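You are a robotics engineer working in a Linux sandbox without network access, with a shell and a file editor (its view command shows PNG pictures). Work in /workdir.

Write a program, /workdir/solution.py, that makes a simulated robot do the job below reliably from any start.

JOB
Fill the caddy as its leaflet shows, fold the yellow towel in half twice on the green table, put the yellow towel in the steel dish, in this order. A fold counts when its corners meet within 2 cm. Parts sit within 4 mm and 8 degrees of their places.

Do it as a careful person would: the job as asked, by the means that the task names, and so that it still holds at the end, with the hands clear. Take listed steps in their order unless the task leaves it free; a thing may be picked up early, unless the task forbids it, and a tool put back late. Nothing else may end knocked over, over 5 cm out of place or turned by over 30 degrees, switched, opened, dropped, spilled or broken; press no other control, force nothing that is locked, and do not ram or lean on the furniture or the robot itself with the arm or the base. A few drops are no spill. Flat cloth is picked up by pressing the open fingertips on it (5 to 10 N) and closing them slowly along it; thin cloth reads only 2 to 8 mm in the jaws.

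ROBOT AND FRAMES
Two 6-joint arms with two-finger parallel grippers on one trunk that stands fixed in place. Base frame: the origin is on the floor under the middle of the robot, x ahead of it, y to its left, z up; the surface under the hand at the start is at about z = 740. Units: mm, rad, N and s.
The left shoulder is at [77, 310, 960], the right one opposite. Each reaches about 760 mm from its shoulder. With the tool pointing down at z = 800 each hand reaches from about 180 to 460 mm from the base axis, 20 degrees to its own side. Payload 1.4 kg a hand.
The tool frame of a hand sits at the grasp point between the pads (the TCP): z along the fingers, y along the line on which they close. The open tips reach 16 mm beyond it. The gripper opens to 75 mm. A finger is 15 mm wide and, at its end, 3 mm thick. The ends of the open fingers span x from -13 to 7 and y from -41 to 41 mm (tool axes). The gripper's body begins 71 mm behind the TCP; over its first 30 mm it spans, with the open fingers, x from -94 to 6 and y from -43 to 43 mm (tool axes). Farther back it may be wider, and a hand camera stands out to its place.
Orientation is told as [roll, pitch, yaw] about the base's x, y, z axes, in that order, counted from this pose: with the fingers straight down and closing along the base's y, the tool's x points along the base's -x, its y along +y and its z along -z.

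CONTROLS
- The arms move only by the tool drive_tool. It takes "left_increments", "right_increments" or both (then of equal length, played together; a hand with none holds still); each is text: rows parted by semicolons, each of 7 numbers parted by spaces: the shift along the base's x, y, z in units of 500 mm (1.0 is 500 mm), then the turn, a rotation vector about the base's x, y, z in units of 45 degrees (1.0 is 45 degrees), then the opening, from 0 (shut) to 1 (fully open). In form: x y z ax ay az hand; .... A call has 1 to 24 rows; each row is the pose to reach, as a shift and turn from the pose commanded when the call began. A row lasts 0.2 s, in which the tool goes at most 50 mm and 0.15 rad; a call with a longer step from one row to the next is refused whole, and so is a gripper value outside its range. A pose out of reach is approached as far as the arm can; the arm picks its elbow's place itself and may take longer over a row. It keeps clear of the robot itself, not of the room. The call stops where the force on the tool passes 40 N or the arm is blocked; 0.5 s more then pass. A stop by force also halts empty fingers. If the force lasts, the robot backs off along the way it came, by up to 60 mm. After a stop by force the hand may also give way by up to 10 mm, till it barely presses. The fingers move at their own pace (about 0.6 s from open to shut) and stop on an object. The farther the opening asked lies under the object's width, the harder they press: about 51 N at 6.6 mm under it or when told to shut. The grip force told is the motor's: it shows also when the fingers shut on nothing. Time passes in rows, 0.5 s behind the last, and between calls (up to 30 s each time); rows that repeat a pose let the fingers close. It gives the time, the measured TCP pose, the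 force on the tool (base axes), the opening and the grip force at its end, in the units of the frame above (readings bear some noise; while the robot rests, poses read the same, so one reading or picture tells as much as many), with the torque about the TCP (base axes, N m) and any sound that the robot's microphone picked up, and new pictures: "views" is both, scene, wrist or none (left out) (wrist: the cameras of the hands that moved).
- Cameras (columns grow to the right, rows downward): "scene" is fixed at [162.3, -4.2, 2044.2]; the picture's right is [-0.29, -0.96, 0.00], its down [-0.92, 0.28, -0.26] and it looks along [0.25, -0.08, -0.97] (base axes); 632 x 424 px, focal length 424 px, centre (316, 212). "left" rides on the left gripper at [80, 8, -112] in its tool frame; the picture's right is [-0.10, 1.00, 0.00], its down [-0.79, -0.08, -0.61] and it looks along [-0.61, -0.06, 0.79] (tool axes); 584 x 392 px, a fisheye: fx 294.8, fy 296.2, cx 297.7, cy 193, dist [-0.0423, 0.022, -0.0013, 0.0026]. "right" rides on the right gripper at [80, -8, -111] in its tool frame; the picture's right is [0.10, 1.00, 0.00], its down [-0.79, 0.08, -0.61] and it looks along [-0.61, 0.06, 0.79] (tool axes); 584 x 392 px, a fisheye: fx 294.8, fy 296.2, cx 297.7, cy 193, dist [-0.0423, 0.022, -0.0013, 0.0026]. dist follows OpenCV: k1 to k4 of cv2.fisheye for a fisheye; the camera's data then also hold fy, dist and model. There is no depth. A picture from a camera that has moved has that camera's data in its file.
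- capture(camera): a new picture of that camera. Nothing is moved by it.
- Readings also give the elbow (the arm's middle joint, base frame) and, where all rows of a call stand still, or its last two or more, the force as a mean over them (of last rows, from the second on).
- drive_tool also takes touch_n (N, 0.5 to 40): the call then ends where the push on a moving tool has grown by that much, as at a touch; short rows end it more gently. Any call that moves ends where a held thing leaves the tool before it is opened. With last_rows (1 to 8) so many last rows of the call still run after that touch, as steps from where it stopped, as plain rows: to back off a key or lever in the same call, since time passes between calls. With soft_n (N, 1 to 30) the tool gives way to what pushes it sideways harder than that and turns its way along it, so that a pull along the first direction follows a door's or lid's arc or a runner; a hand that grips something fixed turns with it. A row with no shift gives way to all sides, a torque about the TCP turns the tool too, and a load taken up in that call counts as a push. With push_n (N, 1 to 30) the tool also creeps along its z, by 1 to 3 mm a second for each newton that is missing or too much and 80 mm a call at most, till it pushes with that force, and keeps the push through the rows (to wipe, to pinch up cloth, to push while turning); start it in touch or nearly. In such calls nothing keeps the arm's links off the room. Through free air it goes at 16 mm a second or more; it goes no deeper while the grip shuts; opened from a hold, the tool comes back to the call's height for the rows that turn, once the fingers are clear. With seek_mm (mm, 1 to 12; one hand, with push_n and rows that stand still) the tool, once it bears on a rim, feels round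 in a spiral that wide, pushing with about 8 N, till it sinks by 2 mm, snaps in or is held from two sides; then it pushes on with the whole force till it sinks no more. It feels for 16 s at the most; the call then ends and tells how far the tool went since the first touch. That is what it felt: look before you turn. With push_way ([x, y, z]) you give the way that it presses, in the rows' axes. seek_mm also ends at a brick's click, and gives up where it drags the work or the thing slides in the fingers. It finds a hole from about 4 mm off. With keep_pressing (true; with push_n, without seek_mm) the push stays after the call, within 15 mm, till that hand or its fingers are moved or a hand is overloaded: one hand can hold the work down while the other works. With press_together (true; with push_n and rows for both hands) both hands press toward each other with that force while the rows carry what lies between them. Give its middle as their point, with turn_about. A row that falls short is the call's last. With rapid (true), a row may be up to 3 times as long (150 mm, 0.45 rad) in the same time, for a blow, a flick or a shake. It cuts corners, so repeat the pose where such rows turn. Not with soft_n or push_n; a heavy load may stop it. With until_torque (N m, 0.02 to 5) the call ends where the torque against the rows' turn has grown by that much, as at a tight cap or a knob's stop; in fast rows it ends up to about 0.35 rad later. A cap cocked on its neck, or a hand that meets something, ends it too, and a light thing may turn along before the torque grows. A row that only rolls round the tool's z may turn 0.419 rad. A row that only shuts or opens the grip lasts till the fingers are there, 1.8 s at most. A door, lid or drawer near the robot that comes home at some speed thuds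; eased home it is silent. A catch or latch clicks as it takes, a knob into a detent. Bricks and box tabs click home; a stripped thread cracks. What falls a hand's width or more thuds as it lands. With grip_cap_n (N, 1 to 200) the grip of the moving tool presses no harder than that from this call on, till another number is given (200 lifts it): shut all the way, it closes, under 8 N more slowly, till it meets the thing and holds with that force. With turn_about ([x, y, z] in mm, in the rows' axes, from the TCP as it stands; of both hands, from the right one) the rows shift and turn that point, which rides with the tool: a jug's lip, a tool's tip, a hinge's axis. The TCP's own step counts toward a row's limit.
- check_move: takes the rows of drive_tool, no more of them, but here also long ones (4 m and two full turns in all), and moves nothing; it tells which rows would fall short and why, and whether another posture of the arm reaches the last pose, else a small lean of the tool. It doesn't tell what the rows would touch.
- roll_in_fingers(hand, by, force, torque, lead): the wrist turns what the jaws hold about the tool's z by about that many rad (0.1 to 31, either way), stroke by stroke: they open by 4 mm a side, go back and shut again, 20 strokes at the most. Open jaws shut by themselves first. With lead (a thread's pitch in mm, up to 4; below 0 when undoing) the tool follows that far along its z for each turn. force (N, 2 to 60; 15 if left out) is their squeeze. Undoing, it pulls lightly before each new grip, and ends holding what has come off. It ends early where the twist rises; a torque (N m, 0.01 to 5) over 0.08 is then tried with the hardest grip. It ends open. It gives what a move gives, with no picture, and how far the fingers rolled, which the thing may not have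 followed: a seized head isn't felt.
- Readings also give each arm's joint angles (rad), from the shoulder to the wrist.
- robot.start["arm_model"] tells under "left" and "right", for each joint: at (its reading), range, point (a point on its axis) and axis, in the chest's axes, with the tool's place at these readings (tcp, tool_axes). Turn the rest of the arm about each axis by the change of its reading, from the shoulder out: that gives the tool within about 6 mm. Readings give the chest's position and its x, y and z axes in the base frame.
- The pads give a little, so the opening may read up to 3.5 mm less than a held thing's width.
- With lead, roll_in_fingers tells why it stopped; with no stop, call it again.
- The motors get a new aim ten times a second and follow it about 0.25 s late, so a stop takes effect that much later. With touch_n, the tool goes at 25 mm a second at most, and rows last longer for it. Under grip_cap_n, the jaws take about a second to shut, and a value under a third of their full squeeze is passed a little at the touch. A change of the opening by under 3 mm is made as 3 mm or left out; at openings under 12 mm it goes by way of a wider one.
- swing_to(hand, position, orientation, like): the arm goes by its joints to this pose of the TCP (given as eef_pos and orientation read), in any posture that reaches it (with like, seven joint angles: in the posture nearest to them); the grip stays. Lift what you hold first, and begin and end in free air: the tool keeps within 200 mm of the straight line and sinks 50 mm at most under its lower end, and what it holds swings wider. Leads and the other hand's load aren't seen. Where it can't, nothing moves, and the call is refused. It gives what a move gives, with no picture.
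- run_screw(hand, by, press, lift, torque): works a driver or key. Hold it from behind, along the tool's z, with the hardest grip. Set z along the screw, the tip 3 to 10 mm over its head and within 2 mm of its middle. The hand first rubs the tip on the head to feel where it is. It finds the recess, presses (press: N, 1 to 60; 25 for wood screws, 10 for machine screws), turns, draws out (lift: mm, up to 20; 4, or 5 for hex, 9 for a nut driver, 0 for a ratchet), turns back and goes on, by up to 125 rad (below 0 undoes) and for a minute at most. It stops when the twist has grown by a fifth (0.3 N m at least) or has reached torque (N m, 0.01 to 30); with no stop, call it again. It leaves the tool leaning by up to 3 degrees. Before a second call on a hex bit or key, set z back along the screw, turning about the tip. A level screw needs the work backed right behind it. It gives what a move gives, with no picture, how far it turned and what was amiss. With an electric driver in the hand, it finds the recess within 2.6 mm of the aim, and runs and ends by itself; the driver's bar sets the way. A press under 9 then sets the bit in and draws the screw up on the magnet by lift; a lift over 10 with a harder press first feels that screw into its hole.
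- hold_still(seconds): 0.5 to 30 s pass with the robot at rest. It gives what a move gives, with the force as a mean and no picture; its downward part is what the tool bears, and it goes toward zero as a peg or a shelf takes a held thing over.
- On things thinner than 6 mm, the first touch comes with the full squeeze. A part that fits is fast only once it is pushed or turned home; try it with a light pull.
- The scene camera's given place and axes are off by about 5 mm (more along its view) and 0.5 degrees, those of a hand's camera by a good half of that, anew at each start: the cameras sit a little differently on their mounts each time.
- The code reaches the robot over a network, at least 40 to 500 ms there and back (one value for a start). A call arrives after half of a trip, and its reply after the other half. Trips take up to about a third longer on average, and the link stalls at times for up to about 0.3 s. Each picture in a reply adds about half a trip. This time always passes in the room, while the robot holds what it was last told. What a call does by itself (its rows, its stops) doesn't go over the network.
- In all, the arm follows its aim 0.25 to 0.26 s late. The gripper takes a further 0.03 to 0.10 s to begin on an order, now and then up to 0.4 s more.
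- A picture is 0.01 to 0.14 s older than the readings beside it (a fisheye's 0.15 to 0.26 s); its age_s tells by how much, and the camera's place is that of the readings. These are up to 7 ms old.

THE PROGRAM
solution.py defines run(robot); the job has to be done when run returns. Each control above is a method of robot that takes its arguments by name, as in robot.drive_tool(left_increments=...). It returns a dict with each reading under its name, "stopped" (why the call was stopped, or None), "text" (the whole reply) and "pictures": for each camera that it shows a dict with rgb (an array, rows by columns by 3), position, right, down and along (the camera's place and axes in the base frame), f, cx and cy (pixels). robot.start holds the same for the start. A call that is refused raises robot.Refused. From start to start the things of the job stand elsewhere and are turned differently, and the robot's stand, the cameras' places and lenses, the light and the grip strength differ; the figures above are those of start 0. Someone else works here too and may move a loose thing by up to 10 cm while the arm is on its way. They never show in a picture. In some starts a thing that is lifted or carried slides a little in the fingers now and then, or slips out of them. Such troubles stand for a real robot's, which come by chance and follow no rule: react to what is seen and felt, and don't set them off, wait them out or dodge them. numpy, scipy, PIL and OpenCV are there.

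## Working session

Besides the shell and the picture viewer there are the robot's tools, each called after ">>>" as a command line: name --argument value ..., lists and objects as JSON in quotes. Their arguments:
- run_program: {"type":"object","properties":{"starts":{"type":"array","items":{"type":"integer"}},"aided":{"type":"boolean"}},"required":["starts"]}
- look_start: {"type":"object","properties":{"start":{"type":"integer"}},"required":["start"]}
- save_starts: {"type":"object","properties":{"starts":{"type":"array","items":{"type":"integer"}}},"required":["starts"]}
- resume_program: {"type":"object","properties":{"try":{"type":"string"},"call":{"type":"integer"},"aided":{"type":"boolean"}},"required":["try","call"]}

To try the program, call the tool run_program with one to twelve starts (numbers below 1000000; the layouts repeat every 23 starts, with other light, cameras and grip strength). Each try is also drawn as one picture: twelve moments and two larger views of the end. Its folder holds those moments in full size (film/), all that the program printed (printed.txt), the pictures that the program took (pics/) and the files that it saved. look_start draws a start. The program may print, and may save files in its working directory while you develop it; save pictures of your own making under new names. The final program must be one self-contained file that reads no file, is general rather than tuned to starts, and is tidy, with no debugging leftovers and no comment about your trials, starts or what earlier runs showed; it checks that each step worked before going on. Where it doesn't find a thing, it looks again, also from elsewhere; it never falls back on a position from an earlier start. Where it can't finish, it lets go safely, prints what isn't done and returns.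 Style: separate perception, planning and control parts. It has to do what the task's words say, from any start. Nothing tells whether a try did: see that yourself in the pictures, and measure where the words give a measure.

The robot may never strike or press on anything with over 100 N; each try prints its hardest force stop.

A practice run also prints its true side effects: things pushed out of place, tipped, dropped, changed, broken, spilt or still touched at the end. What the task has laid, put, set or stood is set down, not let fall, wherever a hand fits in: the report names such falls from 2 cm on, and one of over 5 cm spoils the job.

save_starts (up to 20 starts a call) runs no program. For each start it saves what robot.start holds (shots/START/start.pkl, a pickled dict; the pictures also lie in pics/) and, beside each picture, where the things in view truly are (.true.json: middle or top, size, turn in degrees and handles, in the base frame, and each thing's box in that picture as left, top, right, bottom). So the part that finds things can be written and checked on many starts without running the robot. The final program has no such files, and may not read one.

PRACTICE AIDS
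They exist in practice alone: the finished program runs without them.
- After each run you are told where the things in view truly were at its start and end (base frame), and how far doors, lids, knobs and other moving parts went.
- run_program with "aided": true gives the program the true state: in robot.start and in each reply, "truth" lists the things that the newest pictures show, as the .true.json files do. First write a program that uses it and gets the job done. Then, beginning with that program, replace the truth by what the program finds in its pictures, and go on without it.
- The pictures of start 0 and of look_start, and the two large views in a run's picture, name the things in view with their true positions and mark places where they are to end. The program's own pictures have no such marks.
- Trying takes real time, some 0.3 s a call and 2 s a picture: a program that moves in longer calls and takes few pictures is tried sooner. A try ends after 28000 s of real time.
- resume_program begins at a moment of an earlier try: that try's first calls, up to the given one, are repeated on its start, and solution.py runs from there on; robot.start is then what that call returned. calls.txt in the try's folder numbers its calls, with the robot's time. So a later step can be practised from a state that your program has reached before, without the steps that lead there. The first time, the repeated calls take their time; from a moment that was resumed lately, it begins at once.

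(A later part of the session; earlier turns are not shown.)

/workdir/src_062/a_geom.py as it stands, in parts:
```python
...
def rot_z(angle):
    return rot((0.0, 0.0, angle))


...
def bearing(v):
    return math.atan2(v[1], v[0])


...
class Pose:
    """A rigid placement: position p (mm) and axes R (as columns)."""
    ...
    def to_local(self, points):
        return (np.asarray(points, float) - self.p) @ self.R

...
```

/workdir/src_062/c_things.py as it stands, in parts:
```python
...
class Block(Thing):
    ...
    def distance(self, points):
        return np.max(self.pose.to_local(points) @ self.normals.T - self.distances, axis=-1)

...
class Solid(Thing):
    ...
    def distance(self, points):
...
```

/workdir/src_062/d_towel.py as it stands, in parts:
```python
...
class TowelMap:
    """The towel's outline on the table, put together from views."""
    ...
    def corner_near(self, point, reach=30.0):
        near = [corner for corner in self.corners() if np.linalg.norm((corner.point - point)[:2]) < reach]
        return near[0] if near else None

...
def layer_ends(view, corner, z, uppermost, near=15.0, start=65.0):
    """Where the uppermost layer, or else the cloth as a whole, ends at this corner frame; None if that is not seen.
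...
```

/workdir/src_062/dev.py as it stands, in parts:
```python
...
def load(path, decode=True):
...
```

View /workdir/w/a.png

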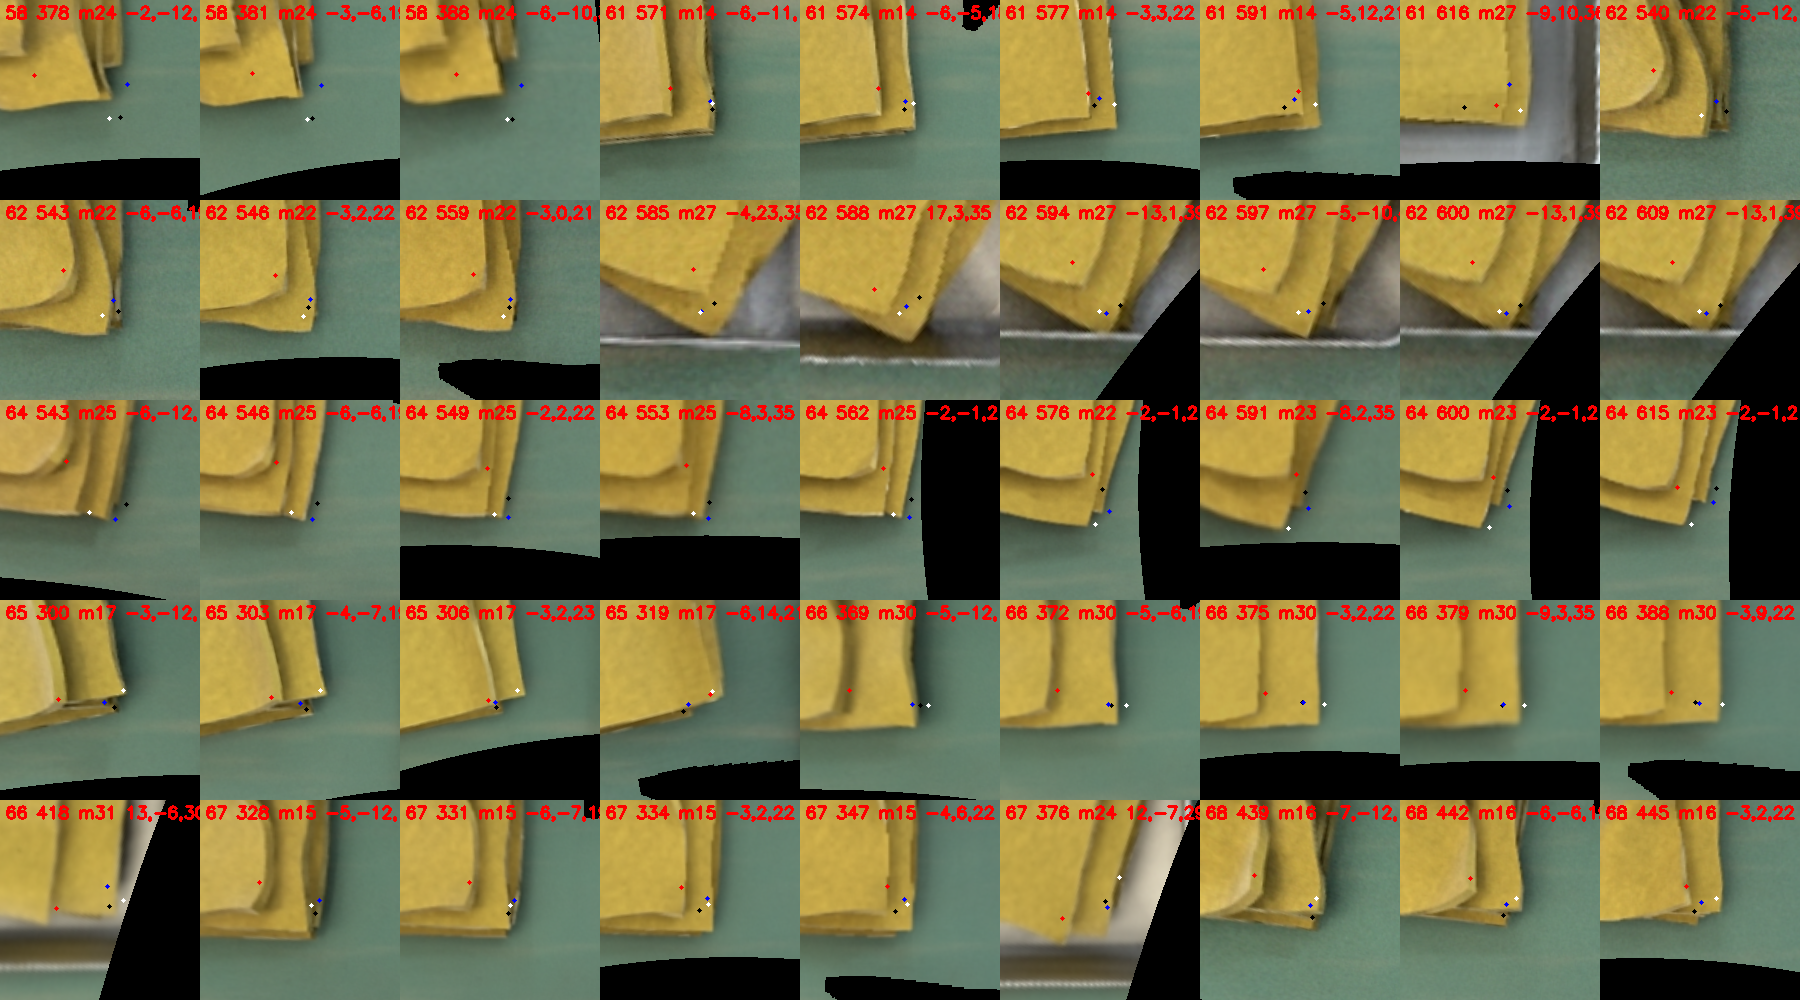

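```bash
cd /tmp/rp; cat > e4.py <<'E'
import sys; sys.path[:0]=['/workdir/src','/workdir/w']
from x2 import *
D=pickle.load(open('/workdir/w/fours.pkl','rb')); seen=set()
for o in D:
    v=o['view']; c=o['c']; m=c.mean(0); e=v.camera.pose.p-m
    if np.linalg.norm(e[:2])>.45*e[2] or e[2]>380 or (o['run'],*c.round().ravel(),*(e/20).round()) in seen: continue
    seen.add((o['run'],*c.round().ravel(),*(e/20).round()))
    z=c[0,2]+LAYER*1.5; P=TowelMap(m,130.,1.,z); P.add(v); q=P.corner_near(m,45.)
    if q is None: print(o['run'][-2:],o['call'],'none'); continue
    fr=Pose(q.point,rot_z(bearing(q.inward)-math.pi/4)); up=layer_ends(v,fr,z+2*LAYER,True,15.,50.); out=layer_ends(v,fr,z,False,4.,50.)
    l=fr.to_local(c)[:,:2]; tr=l[3]-l.min(0)
    print(o['run'][-2:],o['call'],(e/10).round().astype(int),'max %d'%distance.pdist(c[:,:2]).max(),'true',tr.round(),'est',None if up is None or out is None else ((up-out)[:2].round(),round(np.linalg.norm(up-out))))
E
python e4.py | sed 's/array//'; cd /workdir; for s in 58 61 62 64 65 66 67 68; do sed 's/array//g; s/  */ /g; s/np.float64//g' runs/062_start$s/dbg.txt | grep -E "^[0-9]+ rect four" | head -1 | sed -E 's/.*max/max/'; done
```

```text
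58 381 [-3 -6 19] max 24 true [17. 23.] est (([22., 28.]), 36)
58 384 [-1  3 22] max 24 true [18. 23.] est (([22., 24.]), 32)
58 388 [ -6 -10  35] max 24 true [17. 23.] est (([22., 28.]), 36)
58 397 [ 0  0 21] max 24 true [ 1. 25.] est (([ 3., 29.]), 29)
58 497 none
61 574 [-6 -5 18] max 14 true [ 5. 14.] est (([ 8., 14.]), 16)
61 577 [-3  3 22] max 14 true [ 5. 14.] est (([ 8., 16.]), 17)
61 616 [-9 10 36] max 27 true [ 1. 14.] est (([-0., 14.]), 15)
62 546 [-3  2 22] max 22 true [17. 19.] est (([14., 18.]), 23)
62 559 [-3  0 21] max 22 true [17. 19.] est (([14., 18.]), 23)
64 546 [-6 -6 19] max 25 true [20. 14.] est (([17., 19.]), 25)
64 549 [-2  2 22] max 25 true [20. 15.] est (([17., 17.]), 24)
64 553 [-8  3 35] max 25 true [20. 15.] est (([18., 18.]), 26)
64 559 none
64 562 [-2 -1 21] max 25 true [21. 14.] est (([17., 16.]), 24)
64 576 [-2 -1 21] max 22 true [21. 10.] est (([21., 13.]), 25)
64 591 [-8  2 35] max 23 true [23. 10.] est (([22.,  9.]), 23)
64 597 none
64 600 [-2 -1 21] max 23 true [23. 10.] est (([20.,  8.]), 21)
64 615 [-2 -1 21] max 23 true [13. 18.] est (([12., 14.]), 18)
65 303 [-4 -7 19] max 17 true [ 2. 18.] est (([ 6., 18.]), 19)
65 306 [-3  2 23] max 17 true [ 1. 17.] est (([-1., 17.]), 17)
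66 372 [-5 -6 19] max 30 true [ 6. 30.] est (([ 5., 31.]), 31)
66 375 [-3  2 22] max 30 true [ 6. 30.] est (([ 6., 32.]), 33)
66 379 [-9  3 35] max 30 true [ 6. 30.] est (([ 6., 32.]), 33)
66 388 [-3  9 22] max 30 true [ 5. 30.] est (([ 4., 33.]), 33)
67 334 [-3  2 22] max 15 true [ 7. 14.] est (([10., 16.]), 19)
67 347 [-4  6 22] max 15 true [ 8. 14.] est (([10., 17.]), 20)
68 445 [-3  2 22] max 16 true [ 8. 16.] est (([ 2., 19.]), 19)
68 449 [-8  2 35] max 16 true [ 8. 16.] est (([ 2., 18.]), 19)
68 458 none
max 25 2 (([ 443.4, -151. , 743. ]), 0.03, ([206.3, 151.2]), 7)
max 15 2 (([ 412.1, -125.9, 743. ]), 0.1, ([200.2, 146.8]), 3)
max 23 2 (([ 385.7, -111.2, 743. ]), -0.01, ([197.5, 147.1]), 5)
max 25 2 (([ 403.4, -118.7, 743. ]), -0.12, ([211.8, 148.1]), 5)
max 18 2 (([ 397.2, -124.3, 743. ]), 0.22, ([203.5, 150.9]), 6)
max 30 2 (([ 388.6, -112.9, 743. ]), 0.03, ([200.3, 152.1]), 4)
max 15 2 (([ 384.8, -122.1, 743. ]), -0.03, ([200.3, 149.5]), 3)
max 16 2 (([ 405.4, -118.8, 743. ]), -0.18, ([205.2, 149.9]), 7)
```

```bash
cd /workdir; cat src/g_moves.py; grep -n "def viewpoint" -A42 src/e_space.py
```

```text
from f_rig import *  # build: drop

# Hand poses (x, y, z, yaw, tilt) from which the cameras together see all of the table that the arms reach.
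STATIONS = {"left": [(280, 230, 960, -0.15, -0.05), (400, 130, 1000, -0.35, 0.15), (450, 170, 1010, -0.15, 0.45),
                     (460, 400, 1010, 0.1, 0.35), (330, 450, 970, 0.3, 0.05)],
            "right": [(280, -570, 970, -0.6, 0.05), (400, -520, 1010, -0.3, 0.3), (460, -300, 1010, 0.0, 0.45),
                      (410, -130, 1000, 0.2, 0.2), (260, -110, 960, 0.6, 0.0)]}
STATION_SHIFTS = ((0.0, 0.0, 0.0), (-25.0, 45.0, 25.0), (-10.0, -45.0, -15.0))


class Load:
    """A part in a hand, at `grip` in the tool frame."""

    def __init__(self, name, grip):
        self.name, self.shape, self.grip = name, SHAPES[name], grip

    def balls(self):
        balls = self.shape.balls()
        return np.column_stack([self.grip.to_world(balls[:, :3]), balls[:, 3]])

    def solid(self, hand):
        return Solid(self.shape, hand @ self.grip)


class Operator:
    """Planned moves and looks, shared by the steps of the job."""

    def __init__(self, robot):
        self.rig = Rig(robot)
        self.calibration = self.rig.calibration
        self.scene = Scene(self.calibration)
        self.space = Space(self.scene)
        self.loads = {side: None for side in SIDES}
        self.surveys = 0

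    def note_arms(self):
        for side in SIDES:
            self.space.note_arm(side, self.rig.hand(side), self.rig.arms[side].opening)

    def go(self, side, goal, opening=None, ignore=(), lift=0.0, again=True):
        """Take the hand to a true pose through free air, after lifting it straight up by `lift`."""
        self.note_arms()
        width, load = max(self.rig.arms[side].width, opening or 0.0), self.loads[side]
        start = self.rig.hand(side).shifted(lift * UP)
        way = self.space.route(side, start, goal, width, load and load.balls(), ignore)
        if way is None:
            raise Trouble(f"the {side} hand has no free way")
        first = straight(self.rig.hand(side), start, 20.0) + [start] if lift else []
        if not self.rig.move(side, *first, *way, opening=opening, step=49.5, turn=0.148):
            if again and self.rig.reply["stopped"] is None:
                return self.go(side, goal, opening, ignore, again=False)
            raise Trouble(f"the {side} hand was stopped on its way")
        if goal.p[2] > TABLE_Z + 150.0:
            self.rig.renew_aim(side)
        self.rig.settle({side: goal}, 9.0, 1)
        if np.linalg.norm(self.rig.hand(side).p - goal.p) > 15.0:
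            raise Trouble(f"the {side} hand has not arrived")

    def rise(self, side, height):
        """Lift the hand by up to this much, as straight as its reach allows."""
        hand = self.rig.hand(side)
        for rise in np.arange(height, 0.0, -10.0):
            goal = self.space.lifted(side, hand, hand.p[2] + rise)
            if goal is not None and np.linalg.norm((goal.p - hand.p)[:2]) < 0.4 * rise:
                self.rig.move(side, goal, step=20.0)
                return

    def rest_pose(self, side):
        sign = 1.0 if side == "left" else -1.0
        return Pose((260.0, sign * 520.0, 960.0), hand_axes(sign * 0.8, 0.1))

    def park(self, side):
        if np.linalg.norm(self.rig.hand(side).p - self.rest_pose(side).p) > 30.0:
            self.go(side, self.rest_pose(side))

    def look(self, side, expect_caddy=False):
        """A view from the hand, placed exactly; the scene learns from it."""
        view = self.rig.picture(side)
        held = [load.solid(self.rig.hand(hand)) for hand, load in self.loads.items() if load]
        view.shows_caddy = self.scene.align(view, held)
        if view.shows_caddy is False and expect_caddy:
            view.shows_caddy = self.scene.find_caddy([view], held)
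        self.scene.check_parts(view, held)
        return view

    def view(self, side, points, heights, avoid=(), expect_caddy=False):
        """Move the open hand to where its camera shows the points, and look."""
        self.note_arms()
        pose = self.space.viewpoint(side, np.atleast_2d(points), heights, self.rig.hand(side), avoid)
        if pose is None:
            raise Trouble(f"the {side} hand has no place to look from")
        self.go(side, pose, None if self.loads[side] else FULL_OPENING)
        return self.look(side, expect_caddy)

    def survey(self):
        """Look over the whole table with both hands, from other places each time, and find everything anew."""
        views, shift = [], STATION_SHIFTS[self.surveys % len(STATION_SHIFTS)]
        self.surveys += 1
        for side in SIDES if self.scene.things else ():
            self.park(side)
        for stations in zip(*STATIONS.values()):
            goals = {side: Pose(np.add(station[:3], shift), hand_axes(*station[3:]))
                     for side, station in zip(STATIONS, stations)}
            ways = {side: self.space.sweep(side, self.rig.hand(side), goal) for side, goal in goals.items()}
            self.rig.follow(ways, 49.5, 0.148, rest=2, openings={side: [FULL_OPENING] for side in SIDES})
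            views += [self.rig.picture(side) for side in SIDES]
        self.scene.take_in(views, [load.name for load in self.loads.values() if load])
147:    def viewpoint(self, side, points, heights, near=None, avoid=(), turns=(0.0, 0.5, -0.5, 1.1, -1.1, 1.6, -1.6)):
148-        """The hand pose whose camera shows most of the points, seen steeply; None if there is none."""
149-        mount, kinematics = self.calibration.mounts[side], self.kinematics[side]
150-        middle = points.mean(axis=0)
151-        azimuth = kinematics.azimuth(middle)
152-        trials = []
153-        for turn, tilt, height, aim in itertools.product(turns, (-0.15, 0.0, 0.2, 0.4, 0.6, 0.8), heights,
154-                                                         (0.15, 0.3, 0.45)):
155-            axes = rot_z(azimuth) @ rot((0.0, -tilt, 0.0)) @ rot_z(turn) @ FINGERS_DOWN
156-            sight = axes @ np.array([-math.sin(aim), 0.0, math.cos(aim)])
157-            eye = middle + sight * height / sight[2]
158-            pose = Pose(eye - axes @ mount.p, axes)
159-            if sight[2] > -0.4 or kinematics.margin(pose) < 0.05 or np.linalg.norm((pose.p - kinematics.base)[:2]) < 200.0:
160-                continue
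161-            local = (points - eye) @ axes
162-            ahead, across = np.arctan2(-local[:, 0], local[:, 2]), np.arctan2(local[:, 1], local[:, 2])
163-            shown = (ahead > 0.05) & (ahead < 0.52) & (np.abs(across) < 0.8)
164-            steep = (eye - points)[:, 2] / np.linalg.norm(eye - points, axis=1)
165-            score = np.mean(shown * steep) - 0.02 * abs(turn) - 0.05 * abs(aim - 0.3)
166-            score -= 0.0 if near is None else 1e-4 * np.linalg.norm(pose.p - near.p)
167-            score -= sum(0.5 for seen in avoid if np.linalg.norm(seen - eye) < 70.0)
168-            trials.append((score, pose))
169-        for score, pose in sorted(trials, key=lambda trial: -trial[0]):
170-            if self.reaches(side, pose, 0.12) and self.clearance(side, pose, FULL_OPENING) > 25.0:
171-                return pose
172-        return None
```

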